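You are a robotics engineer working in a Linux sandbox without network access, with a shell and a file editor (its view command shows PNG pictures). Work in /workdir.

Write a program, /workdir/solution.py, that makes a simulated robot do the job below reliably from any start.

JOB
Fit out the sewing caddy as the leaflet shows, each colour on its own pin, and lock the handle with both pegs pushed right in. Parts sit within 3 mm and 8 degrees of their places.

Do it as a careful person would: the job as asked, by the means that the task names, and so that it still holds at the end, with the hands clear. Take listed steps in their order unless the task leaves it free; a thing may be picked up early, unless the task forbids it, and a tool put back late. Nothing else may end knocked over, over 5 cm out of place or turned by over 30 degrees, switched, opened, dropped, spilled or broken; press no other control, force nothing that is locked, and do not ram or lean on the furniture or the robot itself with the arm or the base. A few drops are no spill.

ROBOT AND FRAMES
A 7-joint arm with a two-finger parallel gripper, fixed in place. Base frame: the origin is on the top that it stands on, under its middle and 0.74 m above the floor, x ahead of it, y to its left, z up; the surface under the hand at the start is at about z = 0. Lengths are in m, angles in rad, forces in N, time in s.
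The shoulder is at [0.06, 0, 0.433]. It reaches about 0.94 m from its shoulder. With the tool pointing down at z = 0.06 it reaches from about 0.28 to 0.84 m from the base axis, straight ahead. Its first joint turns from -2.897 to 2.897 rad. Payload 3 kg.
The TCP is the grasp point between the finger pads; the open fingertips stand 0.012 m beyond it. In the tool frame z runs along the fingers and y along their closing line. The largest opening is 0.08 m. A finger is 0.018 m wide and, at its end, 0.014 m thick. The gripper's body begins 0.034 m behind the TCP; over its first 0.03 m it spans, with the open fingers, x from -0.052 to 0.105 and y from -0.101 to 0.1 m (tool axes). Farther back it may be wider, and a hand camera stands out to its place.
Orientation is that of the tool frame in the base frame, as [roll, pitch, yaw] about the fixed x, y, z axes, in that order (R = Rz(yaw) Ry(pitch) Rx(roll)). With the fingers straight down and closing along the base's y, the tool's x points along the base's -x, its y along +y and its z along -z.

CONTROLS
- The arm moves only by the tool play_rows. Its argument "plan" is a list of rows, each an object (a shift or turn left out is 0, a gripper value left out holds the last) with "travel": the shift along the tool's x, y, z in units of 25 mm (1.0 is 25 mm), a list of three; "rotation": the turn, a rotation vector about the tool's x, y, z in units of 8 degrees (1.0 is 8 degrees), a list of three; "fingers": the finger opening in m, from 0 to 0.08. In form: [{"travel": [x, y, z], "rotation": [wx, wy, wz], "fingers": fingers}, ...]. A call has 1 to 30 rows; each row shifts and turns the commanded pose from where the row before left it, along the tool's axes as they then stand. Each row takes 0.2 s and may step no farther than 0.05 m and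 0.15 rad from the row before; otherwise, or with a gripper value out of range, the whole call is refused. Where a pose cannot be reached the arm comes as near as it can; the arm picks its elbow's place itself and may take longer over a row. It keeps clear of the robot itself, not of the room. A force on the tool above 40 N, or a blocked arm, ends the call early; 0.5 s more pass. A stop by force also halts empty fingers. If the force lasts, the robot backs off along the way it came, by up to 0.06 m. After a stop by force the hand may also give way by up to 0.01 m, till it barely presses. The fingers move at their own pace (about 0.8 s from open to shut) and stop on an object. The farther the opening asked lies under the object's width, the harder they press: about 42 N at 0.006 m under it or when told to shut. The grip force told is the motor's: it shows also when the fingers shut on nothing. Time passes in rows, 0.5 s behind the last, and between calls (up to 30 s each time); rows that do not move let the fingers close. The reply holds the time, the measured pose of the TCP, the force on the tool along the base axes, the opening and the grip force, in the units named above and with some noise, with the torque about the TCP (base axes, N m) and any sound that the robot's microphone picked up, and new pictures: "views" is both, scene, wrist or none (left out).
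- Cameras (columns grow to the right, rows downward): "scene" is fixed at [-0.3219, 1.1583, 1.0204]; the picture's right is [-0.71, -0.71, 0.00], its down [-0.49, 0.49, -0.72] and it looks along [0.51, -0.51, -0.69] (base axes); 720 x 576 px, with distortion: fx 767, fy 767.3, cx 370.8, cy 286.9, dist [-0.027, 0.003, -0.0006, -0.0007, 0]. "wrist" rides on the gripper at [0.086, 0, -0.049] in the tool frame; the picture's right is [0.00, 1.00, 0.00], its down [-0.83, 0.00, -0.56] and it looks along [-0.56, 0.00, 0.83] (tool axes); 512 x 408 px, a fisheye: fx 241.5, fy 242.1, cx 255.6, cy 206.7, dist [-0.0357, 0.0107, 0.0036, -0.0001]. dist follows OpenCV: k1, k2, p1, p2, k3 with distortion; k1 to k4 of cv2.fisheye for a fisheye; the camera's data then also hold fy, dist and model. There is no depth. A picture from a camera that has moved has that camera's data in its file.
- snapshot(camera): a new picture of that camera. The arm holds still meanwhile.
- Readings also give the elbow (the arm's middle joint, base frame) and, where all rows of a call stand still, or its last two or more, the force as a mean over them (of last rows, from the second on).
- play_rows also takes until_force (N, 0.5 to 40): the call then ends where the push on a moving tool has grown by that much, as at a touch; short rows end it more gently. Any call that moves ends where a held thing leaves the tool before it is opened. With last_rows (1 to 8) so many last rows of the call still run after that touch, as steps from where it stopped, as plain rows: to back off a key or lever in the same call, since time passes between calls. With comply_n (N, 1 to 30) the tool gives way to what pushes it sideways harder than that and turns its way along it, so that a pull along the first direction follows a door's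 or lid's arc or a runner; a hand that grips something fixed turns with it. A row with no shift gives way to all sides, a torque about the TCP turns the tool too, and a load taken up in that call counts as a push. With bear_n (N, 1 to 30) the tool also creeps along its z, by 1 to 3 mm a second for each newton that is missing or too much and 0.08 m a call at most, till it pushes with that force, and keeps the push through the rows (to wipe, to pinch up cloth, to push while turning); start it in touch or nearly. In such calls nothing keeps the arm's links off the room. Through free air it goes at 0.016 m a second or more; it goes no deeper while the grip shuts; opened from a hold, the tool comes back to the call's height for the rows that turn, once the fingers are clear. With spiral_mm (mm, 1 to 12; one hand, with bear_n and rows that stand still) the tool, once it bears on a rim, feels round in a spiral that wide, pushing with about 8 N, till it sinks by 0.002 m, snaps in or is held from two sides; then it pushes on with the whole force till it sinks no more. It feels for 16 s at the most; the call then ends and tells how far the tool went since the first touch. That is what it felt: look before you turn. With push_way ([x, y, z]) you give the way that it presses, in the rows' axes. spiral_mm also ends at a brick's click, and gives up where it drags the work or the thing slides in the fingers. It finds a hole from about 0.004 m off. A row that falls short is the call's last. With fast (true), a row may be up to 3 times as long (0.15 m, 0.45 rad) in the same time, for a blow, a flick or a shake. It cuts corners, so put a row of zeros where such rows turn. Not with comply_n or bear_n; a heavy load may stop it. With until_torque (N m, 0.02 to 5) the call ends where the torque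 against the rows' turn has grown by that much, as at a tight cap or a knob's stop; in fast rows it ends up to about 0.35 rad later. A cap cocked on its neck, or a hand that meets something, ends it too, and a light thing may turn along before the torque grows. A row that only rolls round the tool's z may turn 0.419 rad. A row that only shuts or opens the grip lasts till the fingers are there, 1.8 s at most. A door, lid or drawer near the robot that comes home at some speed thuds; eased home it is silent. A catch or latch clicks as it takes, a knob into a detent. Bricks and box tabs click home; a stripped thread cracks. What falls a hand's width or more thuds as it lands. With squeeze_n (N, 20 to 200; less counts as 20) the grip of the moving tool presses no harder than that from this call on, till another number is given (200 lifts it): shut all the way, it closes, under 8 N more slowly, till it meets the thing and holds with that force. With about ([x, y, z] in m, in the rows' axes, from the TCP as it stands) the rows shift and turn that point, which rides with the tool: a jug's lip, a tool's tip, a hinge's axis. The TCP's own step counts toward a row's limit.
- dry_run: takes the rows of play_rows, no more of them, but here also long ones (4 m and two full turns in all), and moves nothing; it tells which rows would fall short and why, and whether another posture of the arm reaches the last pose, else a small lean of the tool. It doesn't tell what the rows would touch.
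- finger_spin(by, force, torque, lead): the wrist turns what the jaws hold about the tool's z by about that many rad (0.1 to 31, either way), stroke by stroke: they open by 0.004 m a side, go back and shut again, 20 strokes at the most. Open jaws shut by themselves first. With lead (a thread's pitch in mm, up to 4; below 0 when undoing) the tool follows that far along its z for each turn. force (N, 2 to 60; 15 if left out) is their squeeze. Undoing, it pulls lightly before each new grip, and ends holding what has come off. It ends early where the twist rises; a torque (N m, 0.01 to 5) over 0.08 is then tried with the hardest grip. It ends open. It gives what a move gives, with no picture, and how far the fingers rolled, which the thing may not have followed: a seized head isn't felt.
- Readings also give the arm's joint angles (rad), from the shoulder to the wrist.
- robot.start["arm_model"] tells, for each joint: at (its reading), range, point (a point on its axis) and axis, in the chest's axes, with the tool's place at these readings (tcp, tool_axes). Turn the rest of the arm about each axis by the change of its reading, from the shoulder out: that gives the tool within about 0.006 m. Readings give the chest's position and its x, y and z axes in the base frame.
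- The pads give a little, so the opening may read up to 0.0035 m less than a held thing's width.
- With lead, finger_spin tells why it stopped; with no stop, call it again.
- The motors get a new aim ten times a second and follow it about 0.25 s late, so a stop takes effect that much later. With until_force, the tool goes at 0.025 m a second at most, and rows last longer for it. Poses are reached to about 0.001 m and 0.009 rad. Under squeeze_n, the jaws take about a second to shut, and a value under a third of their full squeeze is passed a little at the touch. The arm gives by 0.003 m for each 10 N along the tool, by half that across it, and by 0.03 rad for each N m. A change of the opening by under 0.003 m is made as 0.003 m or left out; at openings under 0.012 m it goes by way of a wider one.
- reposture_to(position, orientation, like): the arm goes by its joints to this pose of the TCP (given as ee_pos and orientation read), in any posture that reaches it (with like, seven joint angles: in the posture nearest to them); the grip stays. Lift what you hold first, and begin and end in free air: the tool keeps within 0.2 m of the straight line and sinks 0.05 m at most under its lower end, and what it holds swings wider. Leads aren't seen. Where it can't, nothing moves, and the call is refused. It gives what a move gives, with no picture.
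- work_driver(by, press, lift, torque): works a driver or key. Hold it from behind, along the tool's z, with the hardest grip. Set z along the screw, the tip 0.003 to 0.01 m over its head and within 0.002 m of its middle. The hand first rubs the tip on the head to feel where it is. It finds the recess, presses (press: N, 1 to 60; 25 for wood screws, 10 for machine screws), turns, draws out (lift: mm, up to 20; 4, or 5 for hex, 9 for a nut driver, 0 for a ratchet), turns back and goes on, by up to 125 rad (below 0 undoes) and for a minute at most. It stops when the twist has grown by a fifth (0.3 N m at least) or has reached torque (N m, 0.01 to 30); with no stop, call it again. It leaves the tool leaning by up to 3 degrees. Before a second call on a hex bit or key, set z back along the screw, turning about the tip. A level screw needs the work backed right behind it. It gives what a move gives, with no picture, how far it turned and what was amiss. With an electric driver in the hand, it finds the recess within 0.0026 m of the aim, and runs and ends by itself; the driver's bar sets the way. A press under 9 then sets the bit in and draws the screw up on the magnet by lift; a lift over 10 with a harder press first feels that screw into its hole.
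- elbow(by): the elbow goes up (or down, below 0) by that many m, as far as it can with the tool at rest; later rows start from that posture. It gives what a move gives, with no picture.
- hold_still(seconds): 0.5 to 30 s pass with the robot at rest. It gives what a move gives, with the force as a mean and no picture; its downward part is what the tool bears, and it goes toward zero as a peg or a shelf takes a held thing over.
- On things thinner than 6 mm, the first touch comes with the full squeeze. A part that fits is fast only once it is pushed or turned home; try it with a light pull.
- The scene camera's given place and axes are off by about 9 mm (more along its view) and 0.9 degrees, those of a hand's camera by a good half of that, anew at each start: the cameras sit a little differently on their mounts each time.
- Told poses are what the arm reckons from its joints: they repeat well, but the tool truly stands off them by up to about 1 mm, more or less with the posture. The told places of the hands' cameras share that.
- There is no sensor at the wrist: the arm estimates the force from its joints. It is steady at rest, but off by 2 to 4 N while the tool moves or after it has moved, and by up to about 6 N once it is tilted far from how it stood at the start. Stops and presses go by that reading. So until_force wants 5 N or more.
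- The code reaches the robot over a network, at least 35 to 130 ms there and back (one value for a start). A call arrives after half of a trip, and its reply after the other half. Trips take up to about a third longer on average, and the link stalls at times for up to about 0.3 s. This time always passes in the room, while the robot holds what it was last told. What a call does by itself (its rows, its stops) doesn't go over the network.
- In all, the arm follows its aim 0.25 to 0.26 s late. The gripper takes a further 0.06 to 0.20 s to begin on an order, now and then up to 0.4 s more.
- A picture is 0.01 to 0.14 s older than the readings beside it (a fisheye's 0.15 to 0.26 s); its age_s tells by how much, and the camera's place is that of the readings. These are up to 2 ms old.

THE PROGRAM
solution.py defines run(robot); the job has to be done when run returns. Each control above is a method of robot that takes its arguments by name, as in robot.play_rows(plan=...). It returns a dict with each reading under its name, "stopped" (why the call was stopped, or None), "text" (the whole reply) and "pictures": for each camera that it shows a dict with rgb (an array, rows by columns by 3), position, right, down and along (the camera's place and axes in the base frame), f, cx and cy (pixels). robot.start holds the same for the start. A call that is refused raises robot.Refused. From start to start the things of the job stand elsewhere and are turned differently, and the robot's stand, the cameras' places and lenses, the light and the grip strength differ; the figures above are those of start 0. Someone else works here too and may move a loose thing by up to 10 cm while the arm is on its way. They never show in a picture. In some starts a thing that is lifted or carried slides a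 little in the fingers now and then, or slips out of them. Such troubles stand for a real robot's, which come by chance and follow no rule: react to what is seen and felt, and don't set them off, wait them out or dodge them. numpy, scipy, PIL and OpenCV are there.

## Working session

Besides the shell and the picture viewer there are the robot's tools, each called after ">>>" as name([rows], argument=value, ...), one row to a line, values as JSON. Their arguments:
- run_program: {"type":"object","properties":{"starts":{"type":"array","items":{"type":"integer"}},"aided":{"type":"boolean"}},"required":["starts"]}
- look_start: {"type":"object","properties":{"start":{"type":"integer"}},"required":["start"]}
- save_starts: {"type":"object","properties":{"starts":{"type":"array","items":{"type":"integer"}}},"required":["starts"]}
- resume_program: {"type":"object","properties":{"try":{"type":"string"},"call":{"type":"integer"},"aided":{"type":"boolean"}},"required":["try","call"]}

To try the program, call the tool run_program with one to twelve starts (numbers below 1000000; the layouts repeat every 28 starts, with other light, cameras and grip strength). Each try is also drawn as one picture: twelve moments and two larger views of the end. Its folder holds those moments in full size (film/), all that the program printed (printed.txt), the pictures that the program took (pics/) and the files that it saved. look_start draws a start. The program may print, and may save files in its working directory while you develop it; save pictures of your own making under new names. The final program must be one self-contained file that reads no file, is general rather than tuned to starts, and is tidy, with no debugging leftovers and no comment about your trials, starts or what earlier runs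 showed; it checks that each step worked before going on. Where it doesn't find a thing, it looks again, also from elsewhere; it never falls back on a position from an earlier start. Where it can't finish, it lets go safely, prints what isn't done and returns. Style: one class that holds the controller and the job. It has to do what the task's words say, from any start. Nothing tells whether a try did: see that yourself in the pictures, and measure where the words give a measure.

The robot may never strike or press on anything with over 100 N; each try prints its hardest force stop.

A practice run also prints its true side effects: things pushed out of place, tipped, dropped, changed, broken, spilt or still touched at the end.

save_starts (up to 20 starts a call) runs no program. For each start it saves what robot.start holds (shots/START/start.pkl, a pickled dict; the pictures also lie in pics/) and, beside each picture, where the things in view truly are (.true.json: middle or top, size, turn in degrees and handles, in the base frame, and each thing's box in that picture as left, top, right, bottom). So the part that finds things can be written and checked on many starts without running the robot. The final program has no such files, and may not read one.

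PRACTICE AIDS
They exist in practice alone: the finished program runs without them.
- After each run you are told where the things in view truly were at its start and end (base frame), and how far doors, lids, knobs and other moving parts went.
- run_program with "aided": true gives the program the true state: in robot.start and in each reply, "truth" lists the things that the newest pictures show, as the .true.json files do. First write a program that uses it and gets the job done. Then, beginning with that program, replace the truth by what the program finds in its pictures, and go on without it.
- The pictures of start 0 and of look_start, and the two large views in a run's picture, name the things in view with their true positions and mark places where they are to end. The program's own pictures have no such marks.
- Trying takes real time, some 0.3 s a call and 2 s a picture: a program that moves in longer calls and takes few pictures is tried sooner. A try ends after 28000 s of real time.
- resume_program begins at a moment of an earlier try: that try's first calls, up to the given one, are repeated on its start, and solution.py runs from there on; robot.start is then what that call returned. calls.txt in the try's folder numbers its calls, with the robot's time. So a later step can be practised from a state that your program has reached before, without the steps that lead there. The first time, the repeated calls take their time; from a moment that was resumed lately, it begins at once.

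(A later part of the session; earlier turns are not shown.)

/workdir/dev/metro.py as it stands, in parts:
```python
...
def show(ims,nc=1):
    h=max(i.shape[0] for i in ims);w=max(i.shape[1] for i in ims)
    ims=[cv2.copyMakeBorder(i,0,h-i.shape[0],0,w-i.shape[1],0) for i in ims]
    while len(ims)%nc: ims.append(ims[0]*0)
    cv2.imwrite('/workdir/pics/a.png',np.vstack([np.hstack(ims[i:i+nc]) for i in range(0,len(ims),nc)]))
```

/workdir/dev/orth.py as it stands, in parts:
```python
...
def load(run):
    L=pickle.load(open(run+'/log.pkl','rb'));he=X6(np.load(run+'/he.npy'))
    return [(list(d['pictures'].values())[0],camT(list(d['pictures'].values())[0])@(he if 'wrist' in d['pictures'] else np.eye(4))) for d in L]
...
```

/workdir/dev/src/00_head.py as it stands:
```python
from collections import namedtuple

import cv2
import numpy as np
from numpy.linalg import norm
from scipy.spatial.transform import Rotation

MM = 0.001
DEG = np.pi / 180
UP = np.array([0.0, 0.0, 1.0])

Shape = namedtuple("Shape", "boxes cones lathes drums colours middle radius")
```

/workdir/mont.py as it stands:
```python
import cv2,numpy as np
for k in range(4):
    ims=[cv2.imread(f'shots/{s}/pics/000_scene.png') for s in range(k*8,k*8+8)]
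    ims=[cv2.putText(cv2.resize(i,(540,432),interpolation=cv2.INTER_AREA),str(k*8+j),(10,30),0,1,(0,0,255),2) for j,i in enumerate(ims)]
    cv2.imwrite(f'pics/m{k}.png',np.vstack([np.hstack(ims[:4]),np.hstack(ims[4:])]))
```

```bash
cd /workdir; cat dev/exbase.py dev/kin.py dev/cam.py dev/mont.py; cat dev/m_caddy.py
```

```text
import numpy as np, pickle, time, os
from scipy.spatial.transform import Rotation as Ro
np.set_printoptions(precision=4,suppress=True,linewidth=200)
def TT(R,p):
    T=np.eye(4);T[:3,:3]=R;T[:3,3]=p;return T
def down(yaw,tilt=0,roll=0):
    # yaw: direction (deg) of the tool's x (camera side) in the base
    return (Ro.from_euler('z',yaw,degrees=True)*Ro.from_euler('x',180,degrees=True)*Ro.from_euler('y',tilt,degrees=True)*Ro.from_euler('x',roll,degrees=True)).as_matrix()
class X:
    def __init__(s,robot):
        s.r=robot;s.last=robot.start;s.log=[];s.cmd=s.T()
    def T(s):
        return TT(Ro.from_euler('xyz',s.last['orientation']).as_matrix(),s.last['ee_pos'])
    def rows(s,A,B,step=0.04,rs=0.13):
        d=B[:3,3]-A[:3,3];w=Ro.from_matrix(A[:3,:3].T@B[:3,:3]).as_rotvec()
        n=max(1,int(np.ceil(max(np.linalg.norm(d)/step,np.linalg.norm(w)/rs))))
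        out=[]
        for i in range(n):
            R=A[:3,:3]@Ro.from_rotvec(w*i/n).as_matrix()
            out.append({'travel':list(R.T@d/n/0.025),'rotation':list(w/n/np.radians(8))})
        return out
    def go(s,p,R=None,step=0.04,show=True,settle=4,**k):
        A=s.cmd
        if R is None:R=A[:3,:3]
        B=TT(R,p)
        rows=s.rows(A,B,step)+[{}]*settle
        while rows:
            s.last=s.r.play_rows(plan=rows[:30],**k);rows=rows[30:]
            if s.last['stopped']:break
        C=s.T();s.cmd=C if s.last['stopped'] else B
        if show:print('go',np.array(p),'err mm',(C[:3,3]-B[:3,3])*1e3,'deg',np.degrees(Ro.from_matrix(C[:3,:3]@B[:3,:3].T).as_rotvec()),'q',s.last['joint angles'],'F',s.last['wrist_force'],s.last['stopped'],'t',s.last['time'])
        return s.last
    def grip(s,w,**k):
        s.last=s.r.play_rows(plan=[{'fingers':w}],**k);print('grip',w,s.last['width'],s.last['gripper_force'],s.last['wrist_force'])
    def snap(s,cam='wrist',tag=''):
        r=s.r.snapshot(camera=cam)
        d=dict(s.last);d.update(r);d['tag']=tag;s.log.append(d)
        return r
    def save(s):
        pickle.dump(s.log,open('log.pkl','wb'))
class Kin:
    def __init__(s,start):
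        m=start['arm_model'];s.at=np.array(m['at']);s.lim=np.array(m['range'])
        s.pt=np.array(m['point'])+start['chest position'];s.ax=np.array(m['axis']);s.ax/=np.linalg.norm(s.ax,axis=1)[:,None]
        s.T0=TT(Ro.from_matrix(np.array(m['tool_axes']).T).as_matrix(),np.array(m['tcp'])+start['chest position'])
    def fk(s,q):
        q=np.atleast_2d(q);T=np.tile(np.eye(4),(len(q),1,1));P=[];A=[]
        for j in range(7):
            P.append(T[:,:3,:3]@s.pt[j]+T[:,:3,3]);A.append(T[:,:3,:3]@s.ax[j])
            E=np.tile(np.eye(4),(len(q),1,1));E[:,:3,:3]=Ro.from_rotvec(np.outer(q[:,j]-s.at[j],s.ax[j])).as_matrix();E[:,:3,3]=s.pt[j]-E[:,:3,:3]@s.pt[j]
            T=T@E
        return T@s.T0,np.stack(P,1),np.stack(A,1)
    def ik(s,T,q=None,it=60):
        T=np.array(T).reshape(-1,4,4)
        if q is None:
            az=np.arctan2(T[:,1,3],T[:,0,3]-s.pt[0,0]);q=np.tile([0,0.4,0,2.1,0,0.65,0.],(len(T),1));q[:,0]=az
            q[:,6]=(az+np.pi/2-np.arctan2(T[:,1,1],T[:,0,1])+3.927)%(2*np.pi)-3.927
        q=np.array(q,float).reshape(-1,7).copy()
        for i in range(it):
            F,P,A=s.fk(q)
            e=np.hstack([T[:,:3,3]-F[:,:3,3],0.3*Ro.from_matrix(T[:,:3,:3]@F[:,:3,:3].transpose(0,2,1)).as_rotvec()])
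            J=np.concatenate([np.cross(A,F[:,None,:3,3]-P),0.3*A],2).transpose(0,2,1)
            Ji=J.transpose(0,2,1)@np.linalg.inv(J@J.transpose(0,2,1)+1e-4*np.eye(6))
            g=np.maximum(s.lim[:,0]+0.3-q,0)-np.maximum(q-s.lim[:,1]+0.3,0);g[:,2]-=0.2*q[:,2]
            if i>it-8:g*=0
            d=(Ji@e[...,None])[...,0]+g-(Ji@J@g[...,None])[...,0]
            q=np.clip(q+d/np.maximum(1,np.abs(d).max(1,keepdims=True)/0.3),s.lim[:,0]+0.02,s.lim[:,1]-0.02)
        return q,np.linalg.norm(e,axis=1)
import numpy as np,cv2,pickle
from scipy.spatial.transform import Rotation as Ro
np.set_printoptions(precision=4,suppress=True,linewidth=200)
def TT(R,p):
    T=np.eye(4);T[:3,:3]=R;T[:3,3]=p;return T
def X6(v): return TT(Ro.from_rotvec(v[3:6]).as_matrix(),v[:3])
def camT(p):
    R=np.array([p['right'],p['down'],p['along']]).T
    u,s,v=np.linalg.svd(R);return TT(u@v,p['position'])
def toolT(d): return TT(Ro.from_euler('xyz',d['orientation']).as_matrix(),d['ee_pos'])
def proj(p,Tc,P):
    Q=(P-Tc[:3,3])@Tc[:3,:3];k=p['dist']
    if p['model']=='fisheye':
        r=np.hypot(Q[...,0],Q[...,1])+1e-12;t=np.arctan2(r,Q[...,2]);t2=t*t
        s=t*(1+t2*(k[0]+t2*(k[1]+t2*(k[2]+t2*k[3]))))/r
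        return np.stack([p['cx']+p['f']*s*Q[...,0],p['cy']+p['fy']*s*Q[...,1]],-1)
    x=Q[...,0]/Q[...,2];y=Q[...,1]/Q[...,2];r2=x*x+y*y;s=1+r2*(k[0]+r2*(k[1]+r2*k[4]))
    return np.stack([p['cx']+p['f']*(x*s+2*k[2]*x*y+k[3]*(r2+2*x*x)),p['cy']+p['fy']*(y*s+k[2]*(r2+2*y*y)+2*k[3]*x*y)],-1)
def rays(p,uv):
    uv=np.asarray(uv,float);k=p['dist']
    x=(uv[...,0]-p['cx'])/p['f'];y=(uv[...,1]-p['cy'])/p['fy'];td=np.hypot(x,y)+1e-12;t=td.copy()
    if p['model']!='fisheye':
        xx,yy=x.copy(),y.copy()
        for _ in range(8):
            r2=xx*xx+yy*yy;s=1+r2*(k[0]+r2*(k[1]+r2*k[4]))
            xx=(x-2*k[2]*xx*yy-k[3]*(r2+2*xx*xx))/s;yy=(y-k[2]*(r2+2*yy*yy)-2*k[3]*xx*yy)/s
        d=np.stack([xx,yy,np.ones_like(xx)],-1);return d/np.linalg.norm(d,axis=-1,keepdims=True)
    for _ in range(10):
        t2=t*t;t=td/(1+t2*(k[0]+t2*(k[1]+t2*(k[2]+t2*k[3]))))
    return np.stack([np.sin(t)*x/td,np.sin(t)*y/td,np.cos(t)],-1)
def ortho(p,Tc,O,ex,ey,w,h,res):
    u,v=np.meshgrid(np.arange(w),np.arange(h))
    P=np.array(O)+res*(u[...,None]*np.array(ex)+v[...,None]*np.array(ey))
    m=proj(p,Tc,P).astype(np.float32)
    return cv2.remap(p['rgb'],m[...,0],m[...,1],cv2.INTER_CUBIC)
import sys,pickle,cv2,numpy as np
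L=pickle.load(open(sys.argv[1]+'/log.pkl','rb'))
idx=eval(sys.argv[2]);sc=float(sys.argv[3]) if len(sys.argv)>3 else 1;nc=int(sys.argv[4]) if len(sys.argv)>4 else 3
ims=[]
for i in idx:
    p=list(L[i]['pictures'].values())[0]['rgb'][:,:,::-1]
    p=cv2.resize(p,(int(512*sc),int(408*sc)),interpolation=cv2.INTER_CUBIC)
    ims.append(cv2.putText(p.copy(),str(i),(5,25),0,0.8,(0,255,255),2))
while len(ims)%nc: ims.append(ims[0]*0)
cv2.imwrite('/workdir/pics/a.png',np.vstack([np.hstack(ims[i:i+nc]) for i in range(0,len(ims),nc)]))
from metro import *
V,he=loadv('/workdir/runs/007_start13')
par=dict(ox=135,oy=90,ix=126,iy=81,h=46,fl=7,gx=41,g0=3.6,g1=8,gd=6,gh=45,sx=151,sy=13.5,six=147,siy=9,sh=45,p1=19,p2=63,p3=102,py=42,pr=2.4,ph=52,pt=1.5,ptz=48,
 rx=-82,ry=-42,ro=28.5,ri=24,rh=22,cx=-18.5,cy=-42,co=16.5,ci=11.5,ch=38,tx=23,ty=-42,tr=12.5,th=38,t1=7,t2=5.5,tt=52,bx=82,by=-42,br=13,bh=44,bp=2.3,bt=64)
def make(p):
    globals().update({'_'+k:v for k,v in p.items()})
    L=[box(-_ix,_ix,-_iy,_iy,_fl-2,_fl,'f')]
    for s in (1,-1):
        L+=[box(-_ox,_ox,s*_iy,s*_oy,0,_h,'w'),box(s*_ix,s*_ox,-_iy,_iy,0,_h,'w'),box(s*_six,s*_sx,-_sy,_sy,0,_sh,'b')]
        for t in (1,-1):
            L+=[box(s*_ix,s*(_ix-_gd),t*_g0,t*_g1,_fl,_gh,'w'),box(s*_ox,s*_six,t*_siy,t*_sy,0,_sh,'b')]
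            for u in (1,-1):L.append(box(t*_gx+u*_g0,t*_gx+u*_g1,s*_iy,s*(_iy-_gd),_fl,_gh,'w'))
        for x in (_p1,_p2,_p3):L.append(lathe([(_pr,_fl,0),(_pr,_ptz,'b'),(_pt,_ph,'b'),(0,_ph,'b')],s*x,_py))
    L.append(lathe([(_ro,_fl,0),(_ro,_rh,'l'),(_ri,_rh,'l'),(_ri,_fl,'l')],_rx,_ry))
    L.append(lathe([(_co,_fl,0),(_co,_ch,'l'),(_ci,_ch,'l'),(_ci,_fl,'l')],_cx,_cy))
    L.append(lathe([(_tr,_fl,0),(_tr,_th,'l'),(_t1,_th,'l'),(_t2,_tt,'l'),(0,_tt,'l')],_tx,_ty))
    L.append(lathe([(_br,_fl,0),(_br,_bh,'l'),(_bp,_bh,'l'),(_bp,_bt,'b'),(0,_bt,'b')],_bx,_by))
    return solid(*L)
par.update(pickle.load(open('/workdir/dev/caddy_fit.pkl','rb'))[0]);par.update(fl=14,rh=28,tt=55,th=42,bt=66,bh=48,ph=53,ptz=50,h=48)
W=shift(0.278,0.498,0.009)@turn('z',-89*DEG)
ids=[3,4,5,6,7,8,9,10,11,12,13,14,15,16,25,26,27,28]
par,W,he,dv=fit(V,ids,make,par,list(par),W,he,True,False,Rs=(5,4,3,3),pose_sig=(3e-3,3e-3,1e-5,1e-5,1e-5,0.03),psig=4)
par,W,he,dv=fit(V,ids,make,par,list(par),W,he,True,True,Rs=(3,2,2,1.5),pose_sig=(3e-3,3e-3,1e-5,1e-5,1e-5,0.03))
print(np.array([dv[i] for i in ids]).std(0)*1e3)
pickle.dump((par,W,he),open('/workdir/dev/caddy_fit.pkl','wb'))
show([draw(V[i],[(make(par),W)],2) [100:,:] for i in (4,12)],2)
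```

View /workdir/start0/pics/000_scene.png

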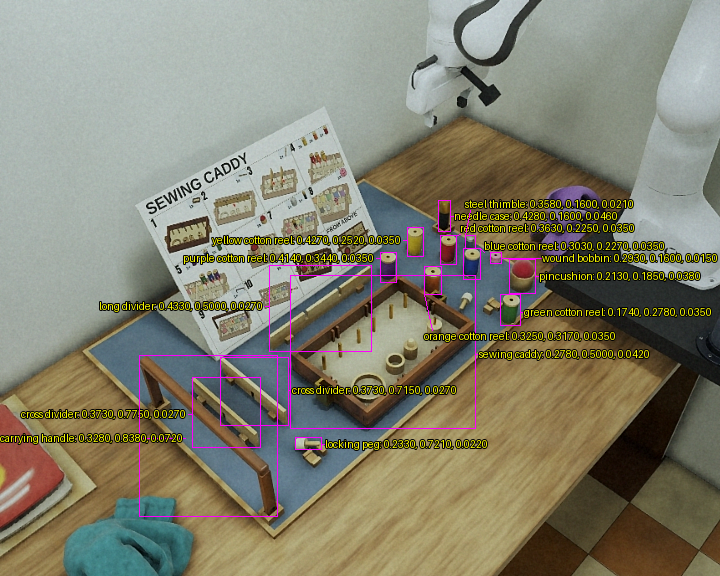

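```bash
cd /workdir; cat dev/m_small.py dev/m_div.py; cat dev/ex2.py | tail -30; OMP_NUM_THREADS=1 python dev/mont.py runs/007_start13 "[0,1,2,3,4,5,12,13,14]" 1 3; python - <<'E'
import json
d=json.load(open('/workdir/shots/0/pics/000_scene.true.json')) if False else None
import glob;print(glob.glob('/workdir/shots/0/**',recursive=True))
E
```

```text
from metro import *
from types import SimpleNamespace as NS
V,he=loadv('/workdir/runs/007_start13')
he=pickle.load(open('/workdir/dev/caddy_fit.pkl','rb'))[2]
def L(*rows): return solid(lathe([r if len(r)==3 else r+('a',) for r in rows]))
def reel(p):
    p=NS(**p);return L((0,0),(p.r,0),(p.r,p.f),(p.t,p.f),(p.t,p.h-p.f,'t'),(p.r,p.h-p.f),(p.r,p.h),(p.i,p.h),(p.i,p.h-20))
def bob(p):
    p=NS(**p);return L((0,0),(p.r,0),(p.r,1.5),(p.t,1.5),(p.t,p.h-1.5),(p.r,p.h-1.5),(p.r,p.h),(p.i,p.h),(p.i,0))
def cush(p):
    p=NS(**p);return L((0,0),(p.r,0),(p.r,p.c),(p.d,p.c),*[(p.d*np.cos(a),p.c+(p.h-p.c)*np.sin(a),'r') for a in np.radians([15,30,45,60,75,89.99])])
def needle(p):
    p=NS(**p);return L((0,0),(p.r,0),(p.r,p.c),(p.k,p.c,'b'),(p.k,p.d,'b'),(p.t,p.h,'b'),(0,p.h,'b'))
def thim(p):
    p=NS(**p);return L((p.r,0),(p.k,p.d),(p.t,p.h,'b'),(0,p.h,'c'))
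def peg(p):
    p=NS(**p);return L((0,0),(p.r,0),(p.r,p.c),(p.k,p.c),(p.k,p.d,'b'),(p.t,p.h,'b'),(0,p.h,'b'))
ims=[];far=list(range(29,43));fix=(3e-3,3e-3,1e-5,1e-5,1e-5,1e-5)
for make,par,W,ids,sig in ((reel,dict(r=14.5,f=3,t=13.3,h=52,i=3),shift(.345,.226,.0065),far,fix),(reel,dict(r=14.5,f=3,t=13.3,h=52,i=3),shift(.291,.223,.0065),far,fix),
   (bob,dict(r=10.5,t=9.3,h=12,i=2.5),shift(.297,.159,.0065),far,fix),(cush,dict(r=23,c=36,d=22,h=57),shift(.217,.183,.0065),far+[3,17],fix),
   (needle,dict(r=10,c=48,k=11,d=66,t=7,h=74),shift(.403,.172,.0065),far,fix),(thim,dict(r=10.5,k=9.3,d=19,t=7.5,h=23),shift(.339,.173,.0065),far,fix),
   (peg,dict(r=9,c=17,k=4,d=37,t=2.5,h=40),along((0,-1,-0.07),(.211,.739,.027)),[6,7,10,11,12,19,20,21,22,23,24,25],(3e-3,)*3+(.1,.1,1e-5))):
    _,W,_,_=fit(V,ids,make,par,[],W,he,False,False,Rs=(6,4,3),pose_sig=sig,verbose=False,px=2.5)
    par,W,_,_=fit(V,ids,make,par,list(par),W,he,False,True,Rs=(4,3,3,2,2),pose_sig=sig,px=2.5)
    ids=sorted(ids,key=lambda i:norm(V[i]['cam'][:3,3]-W[:3,3]))
    ims+=[draw(V[i],[(make(par),W)],3,size=230) for i in ids[1:8:2]]
show(ims,8)
from metro import *
import orth
from types import SimpleNamespace as NS
V,he=loadv('/workdir/runs/007_start13')
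he=pickle.load(open('/workdir/dev/caddy_fit.pkl','rb'))[2]
for v in V.values(): v['told']=shift(z=0.0025)@v['told']
def longd(p):
    p=NS(**p);return solid(box(-p.l,-42-p.n,-p.t,p.t,0,p.h,'a'),box(-42+p.n,42-p.n,-p.t,p.t,0,p.h,'a'),box(42+p.n,p.l,-p.t,p.t,0,p.h,'a'),box(42-p.n,42+p.n,-p.t,p.t,0,p.d,'a'),box(-42-p.n,-42+p.n,-p.t,p.t,0,p.d,'a'))
def crossd(p):
    p=NS(**p);return solid(box(-p.l,p.l,-p.t,p.t,p.d,p.h,'a'),box(-p.l,-p.n,-p.t,p.t,0,p.d,'a'),box(p.n,p.l,-p.t,p.t,0,p.d,'a'))
def handle(p):
    p=NS(**p);return solid(box(-p.l,p.l,-p.w,p.w,p.d,p.h,'a'),box(-p.l,-p.i,-p.t,p.t,10,p.d,'a'),box(p.i,p.l,-p.t,p.t,10,p.d,'a'))
ims=[];fix=(3e-3,3e-3,1e-5,1e-5,1e-5,0.02)
for make,par,W,ids in ((longd,dict(l=125.5,t=3,h=36,n=3.3,d=18),shift(.4325,.501,.009)@turn('z',-89.3*DEG),[3,4,5,9,11,12,13,14,25,27,28,29]),
    (crossd,dict(l=80.5,t=3,h=36,n=3.3,d=18),shift(.3705,.715,.009)@turn('z',0.7*DEG),[3,5,18,19,20,21,22,23,24,25,26]),
    (handle,dict(l=145.5,i=135.5,t=8,w=8,h=126,d=110),shift(.3235,.838,.009)@turn('z',0.7*DEG),[3,10,11,12,13,14,15,16,18,19,20,21,22,23,24,25,41,42])):
    _,W,_,_=fit(V,ids,make,par,[],W,he,False,False,Rs=(5,3),pose_sig=fix,verbose=False,px=2.5)
    par,W,_,_=fit(V,ids,make,par,list(par),W,he,False,True,Rs=(4,3,3,2,2),pose_sig=fix,px=2.5)
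ims+=[draw(V[i],[(make(par),W)],2,size=480) for i in (15,23,24)]
W={i:(v['lens'],v['told']@he) for i,v in V.items()}
c=np.cos(0.8*DEG);s=np.sin(0.8*DEG);ex=np.array([c,s,0]);ey=np.array([-s,c,0])
ims.append(orth.grid(W,8,np.array([0.2773,0.4991,0.009])-0.09*ex,-ey,UP,60,160,-25,60,0.2))
show(ims,4)
            P.append(T[:,:3,:3]@s.pt[j]+T[:,:3,3]);A.append(T[:,:3,:3]@s.ax[j])
            E=np.tile(np.eye(4),(len(q),1,1));E[:,:3,:3]=Ro.from_rotvec(np.outer(q[:,j]-s.at[j],s.ax[j])).as_matrix();E[:,:3,3]=s.pt[j]-E[:,:3,:3]@s.pt[j]
            T=T@E
        return T@s.T0,np.stack(P,1),np.stack(A,1)
    def ik(s,T,q=None,it=60):
        T=np.array(T).reshape(-1,4,4)
        if q is None:
            az=np.arctan2(T[:,1,3],T[:,0,3]-s.pt[0,0]);q=np.tile([0,0.4,0,2.1,0,0.65,0.],(len(T),1));q[:,0]=az
            q[:,6]=(az+np.pi/2-np.arctan2(T[:,1,1],T[:,0,1])+3.927)%(2*np.pi)-3.927
        q=np.array(q,float).reshape(-1,7).copy()
        for i in range(it):
            F,P,A=s.fk(q)
            e=np.hstack([T[:,:3,3]-F[:,:3,3],0.3*Ro.from_matrix(T[:,:3,:3]@F[:,:3,:3].transpose(0,2,1)).as_rotvec()])
            J=np.concatenate([np.cross(A,F[:,None,:3,3]-P),0.3*A],2).transpose(0,2,1)
            Ji=J.transpose(0,2,1)@np.linalg.inv(J@J.transpose(0,2,1)+1e-4*np.eye(6))
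            g=np.maximum(s.lim[:,0]+0.3-q,0)-np.maximum(q-s.lim[:,1]+0.3,0);g[:,2]-=0.2*q[:,2]
            if i>it-8:g*=0
            d=(Ji@e[...,None])[...,0]+g-(Ji@J@g[...,None])[...,0]
            q=np.clip(q+d/np.maximum(1,np.abs(d).max(1,keepdims=True)/0.3),s.lim[:,0]+0.02,s.lim[:,1]-0.02)
        return q,np.linalg.norm(e,axis=1)
def rp(x,K,p,R,show=True):
    T=TT(R,p);q,e=K.ik(T)
    try:
        x.last=x.r.reposture_to(position=list(map(float,p)),orientation=list(Ro.from_matrix(R).as_euler('xyz')),like=list(q[0]))
    except x.r.Refused as ex:
        print('REFUSED',p,q,e,ex);return False
    C=x.T();x.cmd=T
    if show:print('rp',np.array(p),'err',(C[:3,3]-T[:3,3])*1e3,np.degrees(Ro.from_matrix(C[:3,:3]@R.T).magnitude()).round(2),'q',q[0].round(2),e.round(4),'dq',(x.last['joint angles']-q[0]).round(2),x.last['stopped'],x.last['time'])
    x.last=x.r.play_rows(plan=[{}]*2)
    return True
['/workdir/shots/0/', '/workdir/shots/0/start.pkl', '/workdir/shots/0/pics', '/workdir/shots/0/pics/000_wrist.true.json', '/workdir/shots/0/pics/000_scene.png', '/workdir/shots/0/pics/000_wrist.json', '/workdir/shots/0/pics/000_scene.json', '/workdir/shots/0/pics/000_scene.true.json', '/workdir/shots/0/pics/000_wrist.png']
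```

View /workdir/pics/a.png

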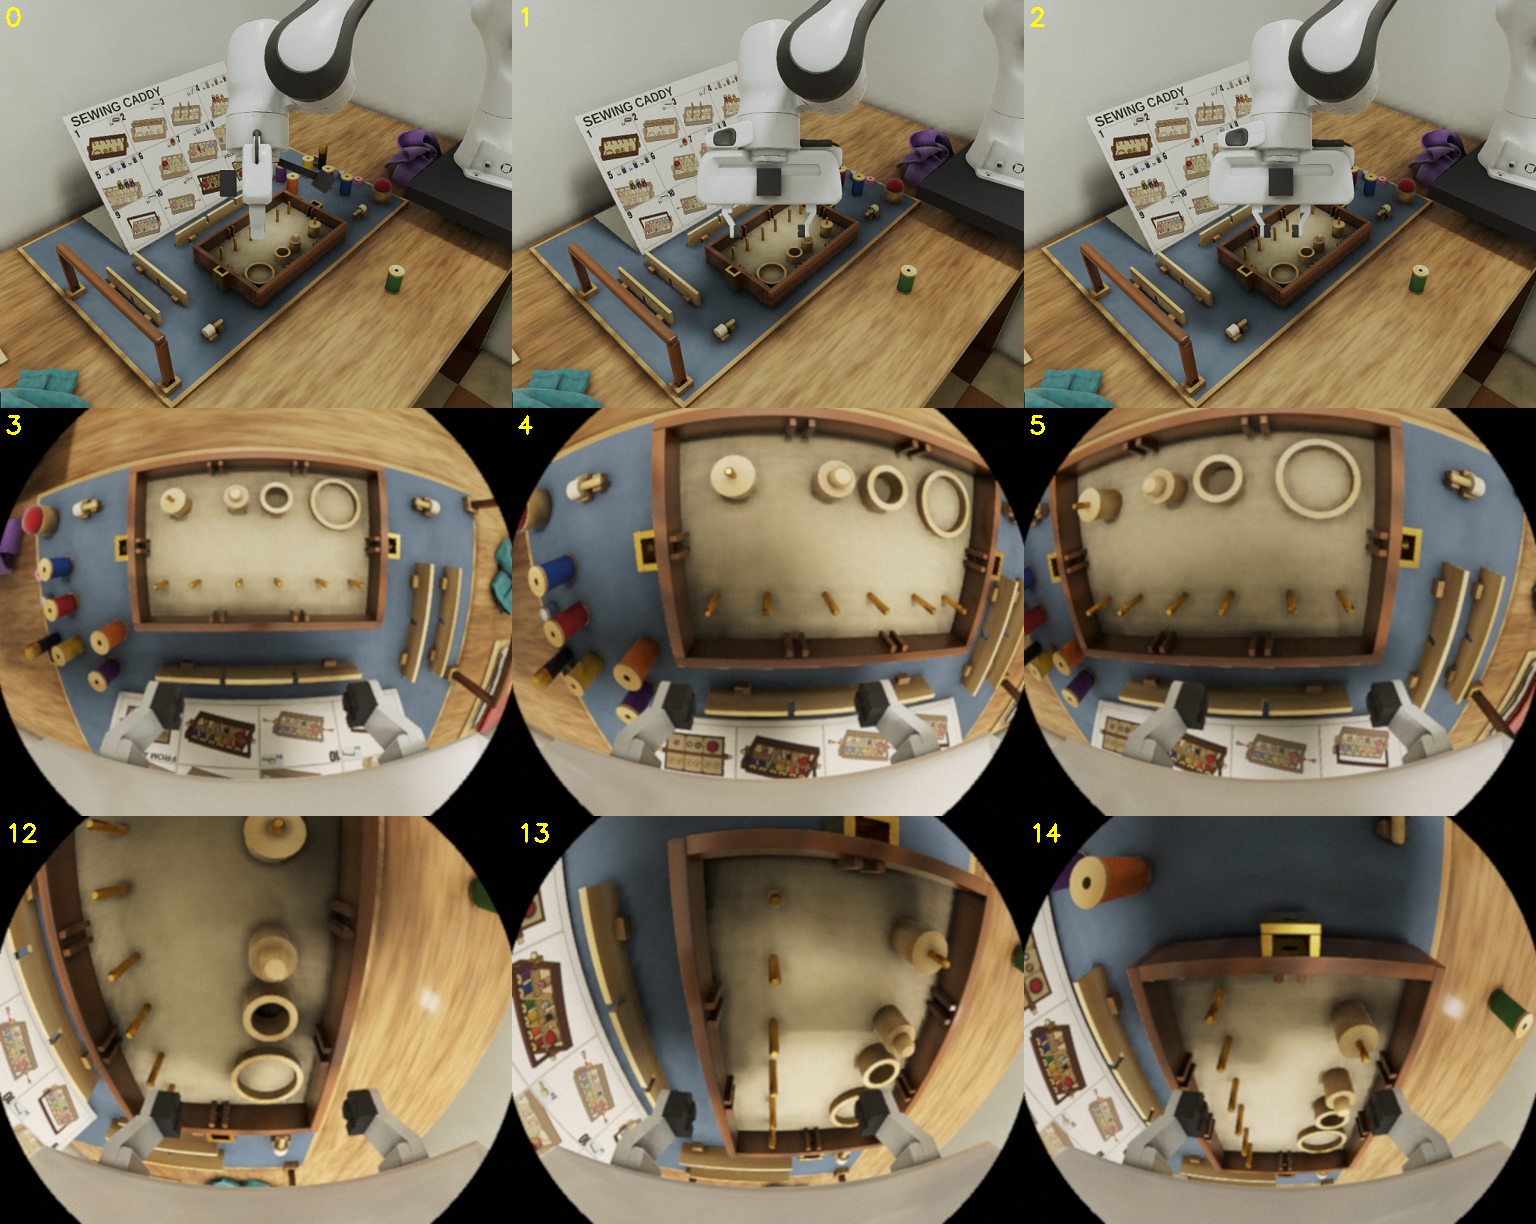

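```bash
cd /workdir; cat > dev/t1.py <<'E'
from metro import *
L=pickle.load(open('/workdir/runs/005_start0/log.pkl','rb'))
ims=[]
for i,d in enumerate(L):
    if d['tag'].startswith('w') and 'wrist' in d['pictures']:
        print(i,d['tag'],d['width'])
        p=d['pictures']['wrist']['rgb'][255:375,90:420,::-1]
        ims.append(cv2.resize((255*(p/255.)**0.6).astype(np.uint8),None,fx=2.6,fy=2.6,interpolation=cv2.INTER_CUBIC))
show(ims,2)
E
cd dev; OMP_NUM_THREADS=1 python t1.py; head -c 1500 ../shots/0/pics/000_scene.true.json; cat orth.py
```

```text
6 w0.06 0.06
7 w0.04 0.04
8 w0.02 0.02
9 w0.01 0.0099
10 w0 0.0
11 w0.08 0.0798
{"time_s": 0.0, "things": [{"name": "sewing caddy", "centre": [0.278, 0.5, 0.042], "size": [0.302, 0.18, 0.066], "yaw": -90.0, "tilt": 0, "foot_top_z": [0.009, 0.075], "box": [290, 275, 475, 428]}, {"name": "long divider", "centre": [0.433, 0.5, 0.027], "size": [0.251, 0.006, 0.036], "yaw": -90.0, "tilt": 0, "foot_top_z": [0.009, 0.045], "box": [269, 265, 371, 351]}, {"name": "cross divider", "centre": [0.373, 0.775, 0.027], "size": [0.161, 0.006, 0.036], "yaw": 0.0, "tilt": 0, "foot_top_z": [0.009, 0.045], "box": [192, 377, 260, 447]}, {"name": "cross divider", "centre": [0.373, 0.715, 0.027], "size": [0.161, 0.006, 0.036], "yaw": 0.0, "tilt": 0, "foot_top_z": [0.009, 0.045], "box": [220, 357, 288, 425]}, {"name": "red cotton reel", "centre": [0.363, 0.225, 0.035], "size": [0.029, 0.029, 0.052], "yaw": -90.0, "tilt": 0, "foot_top_z": [0.009, 0.061], "box": [440, 235, 456, 264]}, {"name": "orange cotton reel", "centre": [0.325, 0.317, 0.035], "size": [0.029, 0.029, 0.052], "yaw": 68.0, "tilt": 0, "foot_top_z": [0.009, 0.061], "box": [424, 266, 441, 294]}, {"name": "yellow cotton reel", "centre": [0.427, 0.252, 0.035], "size": [0.029, 0.029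, 0.052], "yaw": 149.0, "tilt": 0, "foot_top_z": [0.009, 0.061], "box": [407, 227, 423, 256]}, {"name": "green cotton reel", "centre": [0.174, 0.278, 0.035], "size": [0.029, 0.029, 0.052], "yaw": 88.0, "tilt": 0, "foot_top_z": [0.009, 0.061], "box": [500, 294, 520, 325]}, {"name": "blue cotton reel", "centre": [0.303, 0.227, 0.035], "size": import sys;sys.path.insert(0,'/workdir/dev')
from cam import *
def load(run):
    L=pickle.load(open(run+'/log.pkl','rb'));he=X6(np.load(run+'/he.npy'))
    return [(list(d['pictures'].values())[0],camT(list(d['pictures'].values())[0])@(he if 'wrist' in d['pictures'] else np.eye(4))) for d in L]
def grid(V,i,O,ex,ey,u0,u1,v0,v1,res=0.25,step=10):
    # u,v in mm in the plane through O; v is drawn upward
    p,T=V[i];ex=np.array(ex,float);ey=np.array(ey,float)
    im=ortho(p,T,np.array(O)+(u0*ex+v1*ey)/1e3,ex,-ey,int((u1-u0)/res),int((v1-v0)/res),res/1e3)[:,:,::-1].copy()
    im=(255*(im/255.)**0.7).astype(np.uint8)
    ov=im.copy()
    for u in range(int(np.ceil(u0/step))*step,int(u1),step):
        cv2.line(ov,(int((u-u0)/res),0),(int((u-u0)/res),im.shape[0]),(255,255,0),1)
    for v in range(int(np.ceil(v0/step))*step,int(v1),step):
        cv2.line(ov,(0,int((v1-v)/res)),(im.shape[1],int((v1-v)/res)),(255,255,0),1)
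    im=cv2.addWeighted(im,0.7,ov,0.3,0)
    for u in range(int(np.ceil(u0/step))*step,int(u1),step):cv2.putText(im,str(u),(int((u-u0)/res)-10,10),0,0.35,(0,0,255),1)
    for v in range(int(np.ceil(v0/step))*step,int(v1),step):cv2.putText(im,str(v),(0,int((v1-v)/res)+4),0,0.35,(0,0,255),1)
    return im
def show(ims,nc=1):
    h=max(i.shape[0] for i in ims);w=max(i.shape[1] for i in ims)
    ims=[cv2.copyMakeBorder(i,0,h-i.shape[0],0,w-i.shape[1],0) for i in ims]
    while len(ims)%nc: ims.append(ims[0]*0)
    cv2.imwrite('/workdir/pics/a.png',np.vstack([np.hstack(ims[i:i+nc]) for i in range(0,len(ims),nc)]))
def tri(V,obs):
    A=np.zeros((3,3));b=np.zeros(3)
    for i,u,v in obs:
        p,T=V[i];d=T[:3,:3]@rays(p,[u,v]);M=np.eye(3)-np.outer(d,d);A+=M;b+=M@T[:3,3]
    return np.linalg.solve(A,b)
```

View /workdir/pics/a.png

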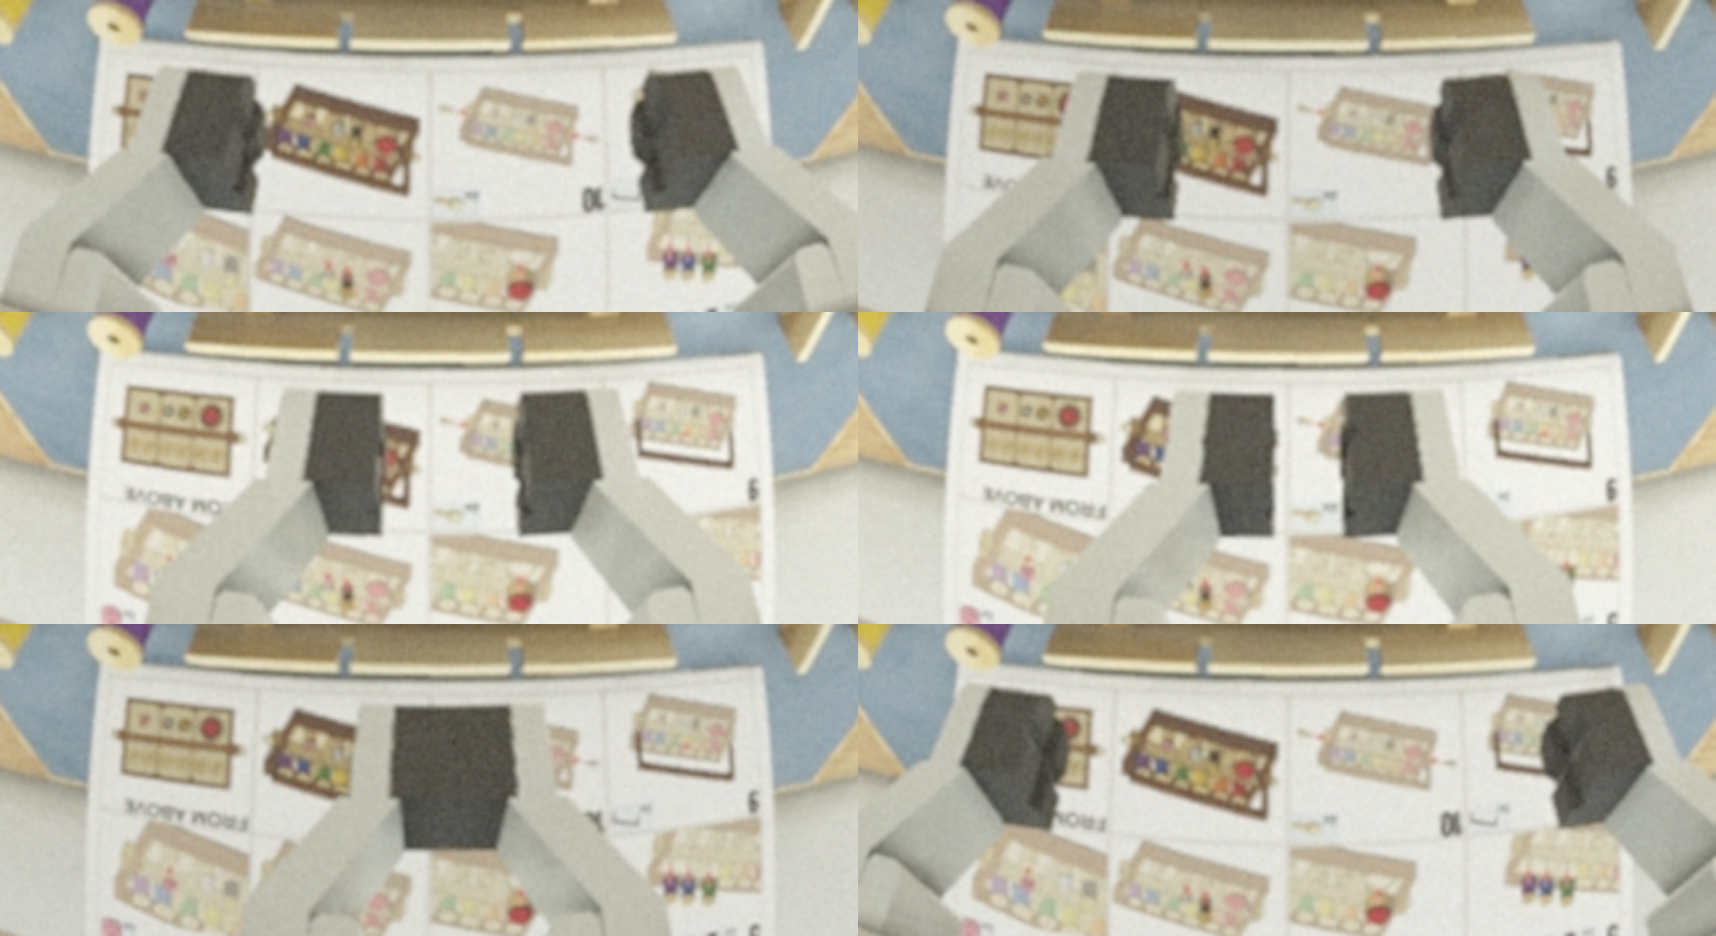

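```bash
cd /workdir; python - <<'E'
import json,pickle
for s in (0,1):
    d=json.load(open(f'/workdir/shots/{s}/pics/000_scene.true.json'))
    print([k for k in d])
    for t in d['things']:print({k:v for k,v in t.items() if k!='box'})
st=pickle.load(open('shots/0/start.pkl','rb'));print(st.keys());print(st['arm_model']);print({k:v for k,v in st['pictures']['wrist'].items() if k!='rgb'})
E
OMP_NUM_THREADS=1 python dev/mont.py runs/007_start13 "[17,18,19,22,25,29,33,38,41]" 1 3
```

```text
['time_s', 'things']
{'name': 'sewing caddy', 'centre': [0.278, 0.5, 0.042], 'size': [0.302, 0.18, 0.066], 'yaw': -90.0, 'tilt': 0, 'foot_top_z': [0.009, 0.075]}
{'name': 'long divider', 'centre': [0.433, 0.5, 0.027], 'size': [0.251, 0.006, 0.036], 'yaw': -90.0, 'tilt': 0, 'foot_top_z': [0.009, 0.045]}
{'name': 'cross divider', 'centre': [0.373, 0.775, 0.027], 'size': [0.161, 0.006, 0.036], 'yaw': 0.0, 'tilt': 0, 'foot_top_z': [0.009, 0.045]}
{'name': 'cross divider', 'centre': [0.373, 0.715, 0.027], 'size': [0.161, 0.006, 0.036], 'yaw': 0.0, 'tilt': 0, 'foot_top_z': [0.009, 0.045]}
{'name': 'red cotton reel', 'centre': [0.363, 0.225, 0.035], 'size': [0.029, 0.029, 0.052], 'yaw': -90.0, 'tilt': 0, 'foot_top_z': [0.009, 0.061]}
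{'name': 'orange cotton reel', 'centre': [0.325, 0.317, 0.035], 'size': [0.029, 0.029, 0.052], 'yaw': 68.0, 'tilt': 0, 'foot_top_z': [0.009, 0.061]}
{'name': 'yellow cotton reel', 'centre': [0.427, 0.252, 0.035], 'size': [0.029, 0.029, 0.052], 'yaw': 149.0, 'tilt': 0, 'foot_top_z': [0.009, 0.061]}
{'name': 'green cotton reel', 'centre': [0.174, 0.278, 0.035], 'size': [0.029, 0.029, 0.052], 'yaw': 88.0, 'tilt': 0, 'foot_top_z': [0.009, 0.061]}
{'name': 'blue cotton reel', 'centre': [0.303, 0.227, 0.035], 'size': [0.029, 0.029, 0.052], 'yaw': 52.0, 'tilt': 0, 'foot_top_z': [0.009, 0.061]}
{'name': 'purple cotton reel', 'centre': [0.414, 0.344, 0.035], 'size': [0.029, 0.029, 0.052], 'yaw': -16.0, 'tilt': 0, 'foot_top_z': [0.009, 0.061]}
{'name': 'wound bobbin', 'centre': [0.293, 0.16, 0.015], 'size': [0.021, 0.021, 0.012], 'yaw': -90.0, 'tilt': 0, 'foot_top_z': [0.009, 0.021]}
{'name': 'pincushion', 'centre': [0.213, 0.185, 0.038], 'size': [0.046, 0.046, 0.057], 'yaw': -90.0, 'tilt': 0, 'foot_top_z': [0.009, 0.066]}
{'name': 'needle case', 'centre': [0.428, 0.16, 0.046], 'size': [0.022, 0.022, 0.074], 'yaw': -90.0, 'tilt': 0, 'foot_top_z': [0.009, 0.083]}
{'name': 'steel thimble', 'centre': [0.358, 0.16, 0.021], 'size': [0.021, 0.021, 0.023], 'yaw': -90.0, 'tilt': 0, 'foot_top_z': [0.009, 0.032]}
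{'name': 'carrying handle', 'centre': [0.328, 0.838, 0.072], 'size': [0.291, 0.016, 0.126], 'yaw': 0.0, 'tilt': 0, 'foot_top_z': [0.009, 0.135]}
{'name': 'locking peg', 'centre': [0.233, 0.721, 0.022], 'size': [0.04, 0.018, 0.018], 'yaw': 34.0, 'tilt': 18, 'foot_top_z': [0.007, 0.037]}
['time_s', 'things']
{'name': 'sewing caddy', 'centre': [0.543, -0.232, 0.042], 'size': [0.302, 0.18, 0.066], 'yaw': 1.0, 'tilt': 0, 'foot_top_z': [0.009, 0.075]}
{'name': 'long divider', 'centre': [0.5, -0.383, 0.027], 'size': [0.251, 0.006, 0.036], 'yaw': 180.0, 'tilt': 0, 'foot_top_z': [0.009, 0.045]}
{'name': 'cross divider', 'centre': [0.775, -0.323, 0.027], 'size': [0.161, 0.006, 0.036], 'yaw': -90.0, 'tilt': 0, 'foot_top_z': [0.009, 0.045]}
{'name': 'cross divider', 'centre': [0.715, -0.323, 0.027], 'size': [0.161, 0.006, 0.036], 'yaw': -90.0, 'tilt': 0, 'foot_top_z': [0.009, 0.045]}
{'name': 'red cotton reel', 'centre': [0.238, -0.288, 0.035], 'size': [0.029, 0.029, 0.052], 'yaw': -116.0, 'tilt': 0, 'foot_top_z': [0.009, 0.061]}
{'name': 'orange cotton reel', 'centre': [0.304, -0.247, 0.035], 'size': [0.029, 0.029, 0.052], 'yaw': 30.0, 'tilt': 0, 'foot_top_z': [0.009, 0.061]}
{'name': 'yellow cotton reel', 'centre': [0.225, -0.388, 0.035], 'size': [0.029, 0.029, 0.052], 'yaw': 180.0, 'tilt': 0, 'foot_top_z': [0.009, 0.061]}
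{'name': 'green cotton reel', 'centre': [0.337, -0.13, 0.035], 'size': [0.029, 0.029, 0.052], 'yaw': -171.0, 'tilt': 0, 'foot_top_z': [0.009, 0.061]}
{'name': 'blue cotton reel', 'centre': [0.225, -0.238, 0.035], 'size': [0.029, 0.029, 0.052], 'yaw': 180.0, 'tilt': 0, 'foot_top_z': [0.009, 0.061]}
{'name': 'purple cotton reel', 'centre': [0.29, -0.388, 0.035], 'size': [0.029, 0.029, 0.052], 'yaw': 180.0, 'tilt': 0, 'foot_top_z': [0.009, 0.061]}
{'name': 'wound bobbin', 'centre': [0.241, -0.344, 0.015], 'size': [0.021, 0.021, 0.012], 'yaw': -84.0, 'tilt': 0, 'foot_top_z': [0.009, 0.021]}
{'name': 'pincushion', 'centre': [0.185, -0.163, 0.038], 'size': [0.046, 0.046, 0.057], 'yaw': 180.0, 'tilt': 0, 'foot_top_z': [0.009, 0.066]}
{'name': 'needle case', 'centre': [0.176, -0.346, 0.046], 'size': [0.022, 0.022, 0.074], 'yaw': -92.0, 'tilt': 0, 'foot_top_z': [0.009, 0.083]}
{'name': 'steel thimble', 'centre': [0.181, -0.235, 0.021], 'size': [0.021, 0.021, 0.023], 'yaw': -174.0, 'tilt': 0, 'foot_top_z': [0.009, 0.032]}
{'name': 'carrying handle', 'centre': [0.838, -0.278, 0.072], 'size': [0.291, 0.016, 0.126], 'yaw': -90.0, 'tilt': 0, 'foot_top_z': [0.009, 0.135]}
{'name': 'locking peg', 'centre': [0.735, -0.207, 0.018], 'size': [0.04, 0.018, 0.018], 'yaw': 21.0, 'tilt': 9, 'foot_top_z': [0.007, 0.029]}
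dict_keys(['stopped', 'text', 'time', 'ee_pos', 'orientation', 'wrist_force', 'torque', 'width', 'gripper_force', 'joint angles', 'elbow', 'chest position', 'chest axes', 'pictures', 'arm_model'])
{'at': [0.27559, -0.09023, 0.05568, 2.65482, 0.00942, 0.57666, 0.32341], 'range': [[-2.86234, 2.86234], [-1.72788, 1.72788], [-2.86234, 2.86234], [0.10472, 3.03687], [-2.86234, 2.86234], [-0.57596, 3.12414], [-3.64774, 2.07694]], 'point': [[0.06, 0.0, 0.0], [0.06, 0.0, 0.0], [0.0326, -0.0077, 0.3148], [0.1103, 0.019, 0.3222], [0.3742, 0.1082, 0.0453], [0.3742, 0.1082, 0.0453], [0.4577, 0.1361, -0.0617]], 'axis': [[0.0, 0.0, 1.0], [-0.2721, 0.9623, 0.0], [-0.0867, -0.0245, 0.9959], [-0.3249, 0.9457, -0.005], [0.5172, 0.1732, -0.8382], [-0.3175, 0.9483, 0.0001], [0.0001, 0.0002, -1.0]], 'slides': [False, False, False, False, False, False, False], 'tcp': [0.4577, 0.1362, -0.1617], 'tool_axes': [[-1.0, 0.0004, -0.0001], [0.0004, 1.0, 0.0002], [0.0001, 0.0002, -1.0]]}
{'position': array([0.3718, 0.1355, 0.3189]), 'right': array([0.0021, 1.    , 0.0021]), 'down': array([ 0.8268, -0.0029,  0.5624]), 'along': array([ 5.624e-01,  5.000e-04, -8.268e-01]), 'f': 241.5, 'cx': 255.6, 'cy': 206.7, 'fy': 242.1, 'dist': array([-0.0357,  0.0107,  0.0036, -0.0001]), 'model': 'fisheye', 'age_s': 0.214}
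```

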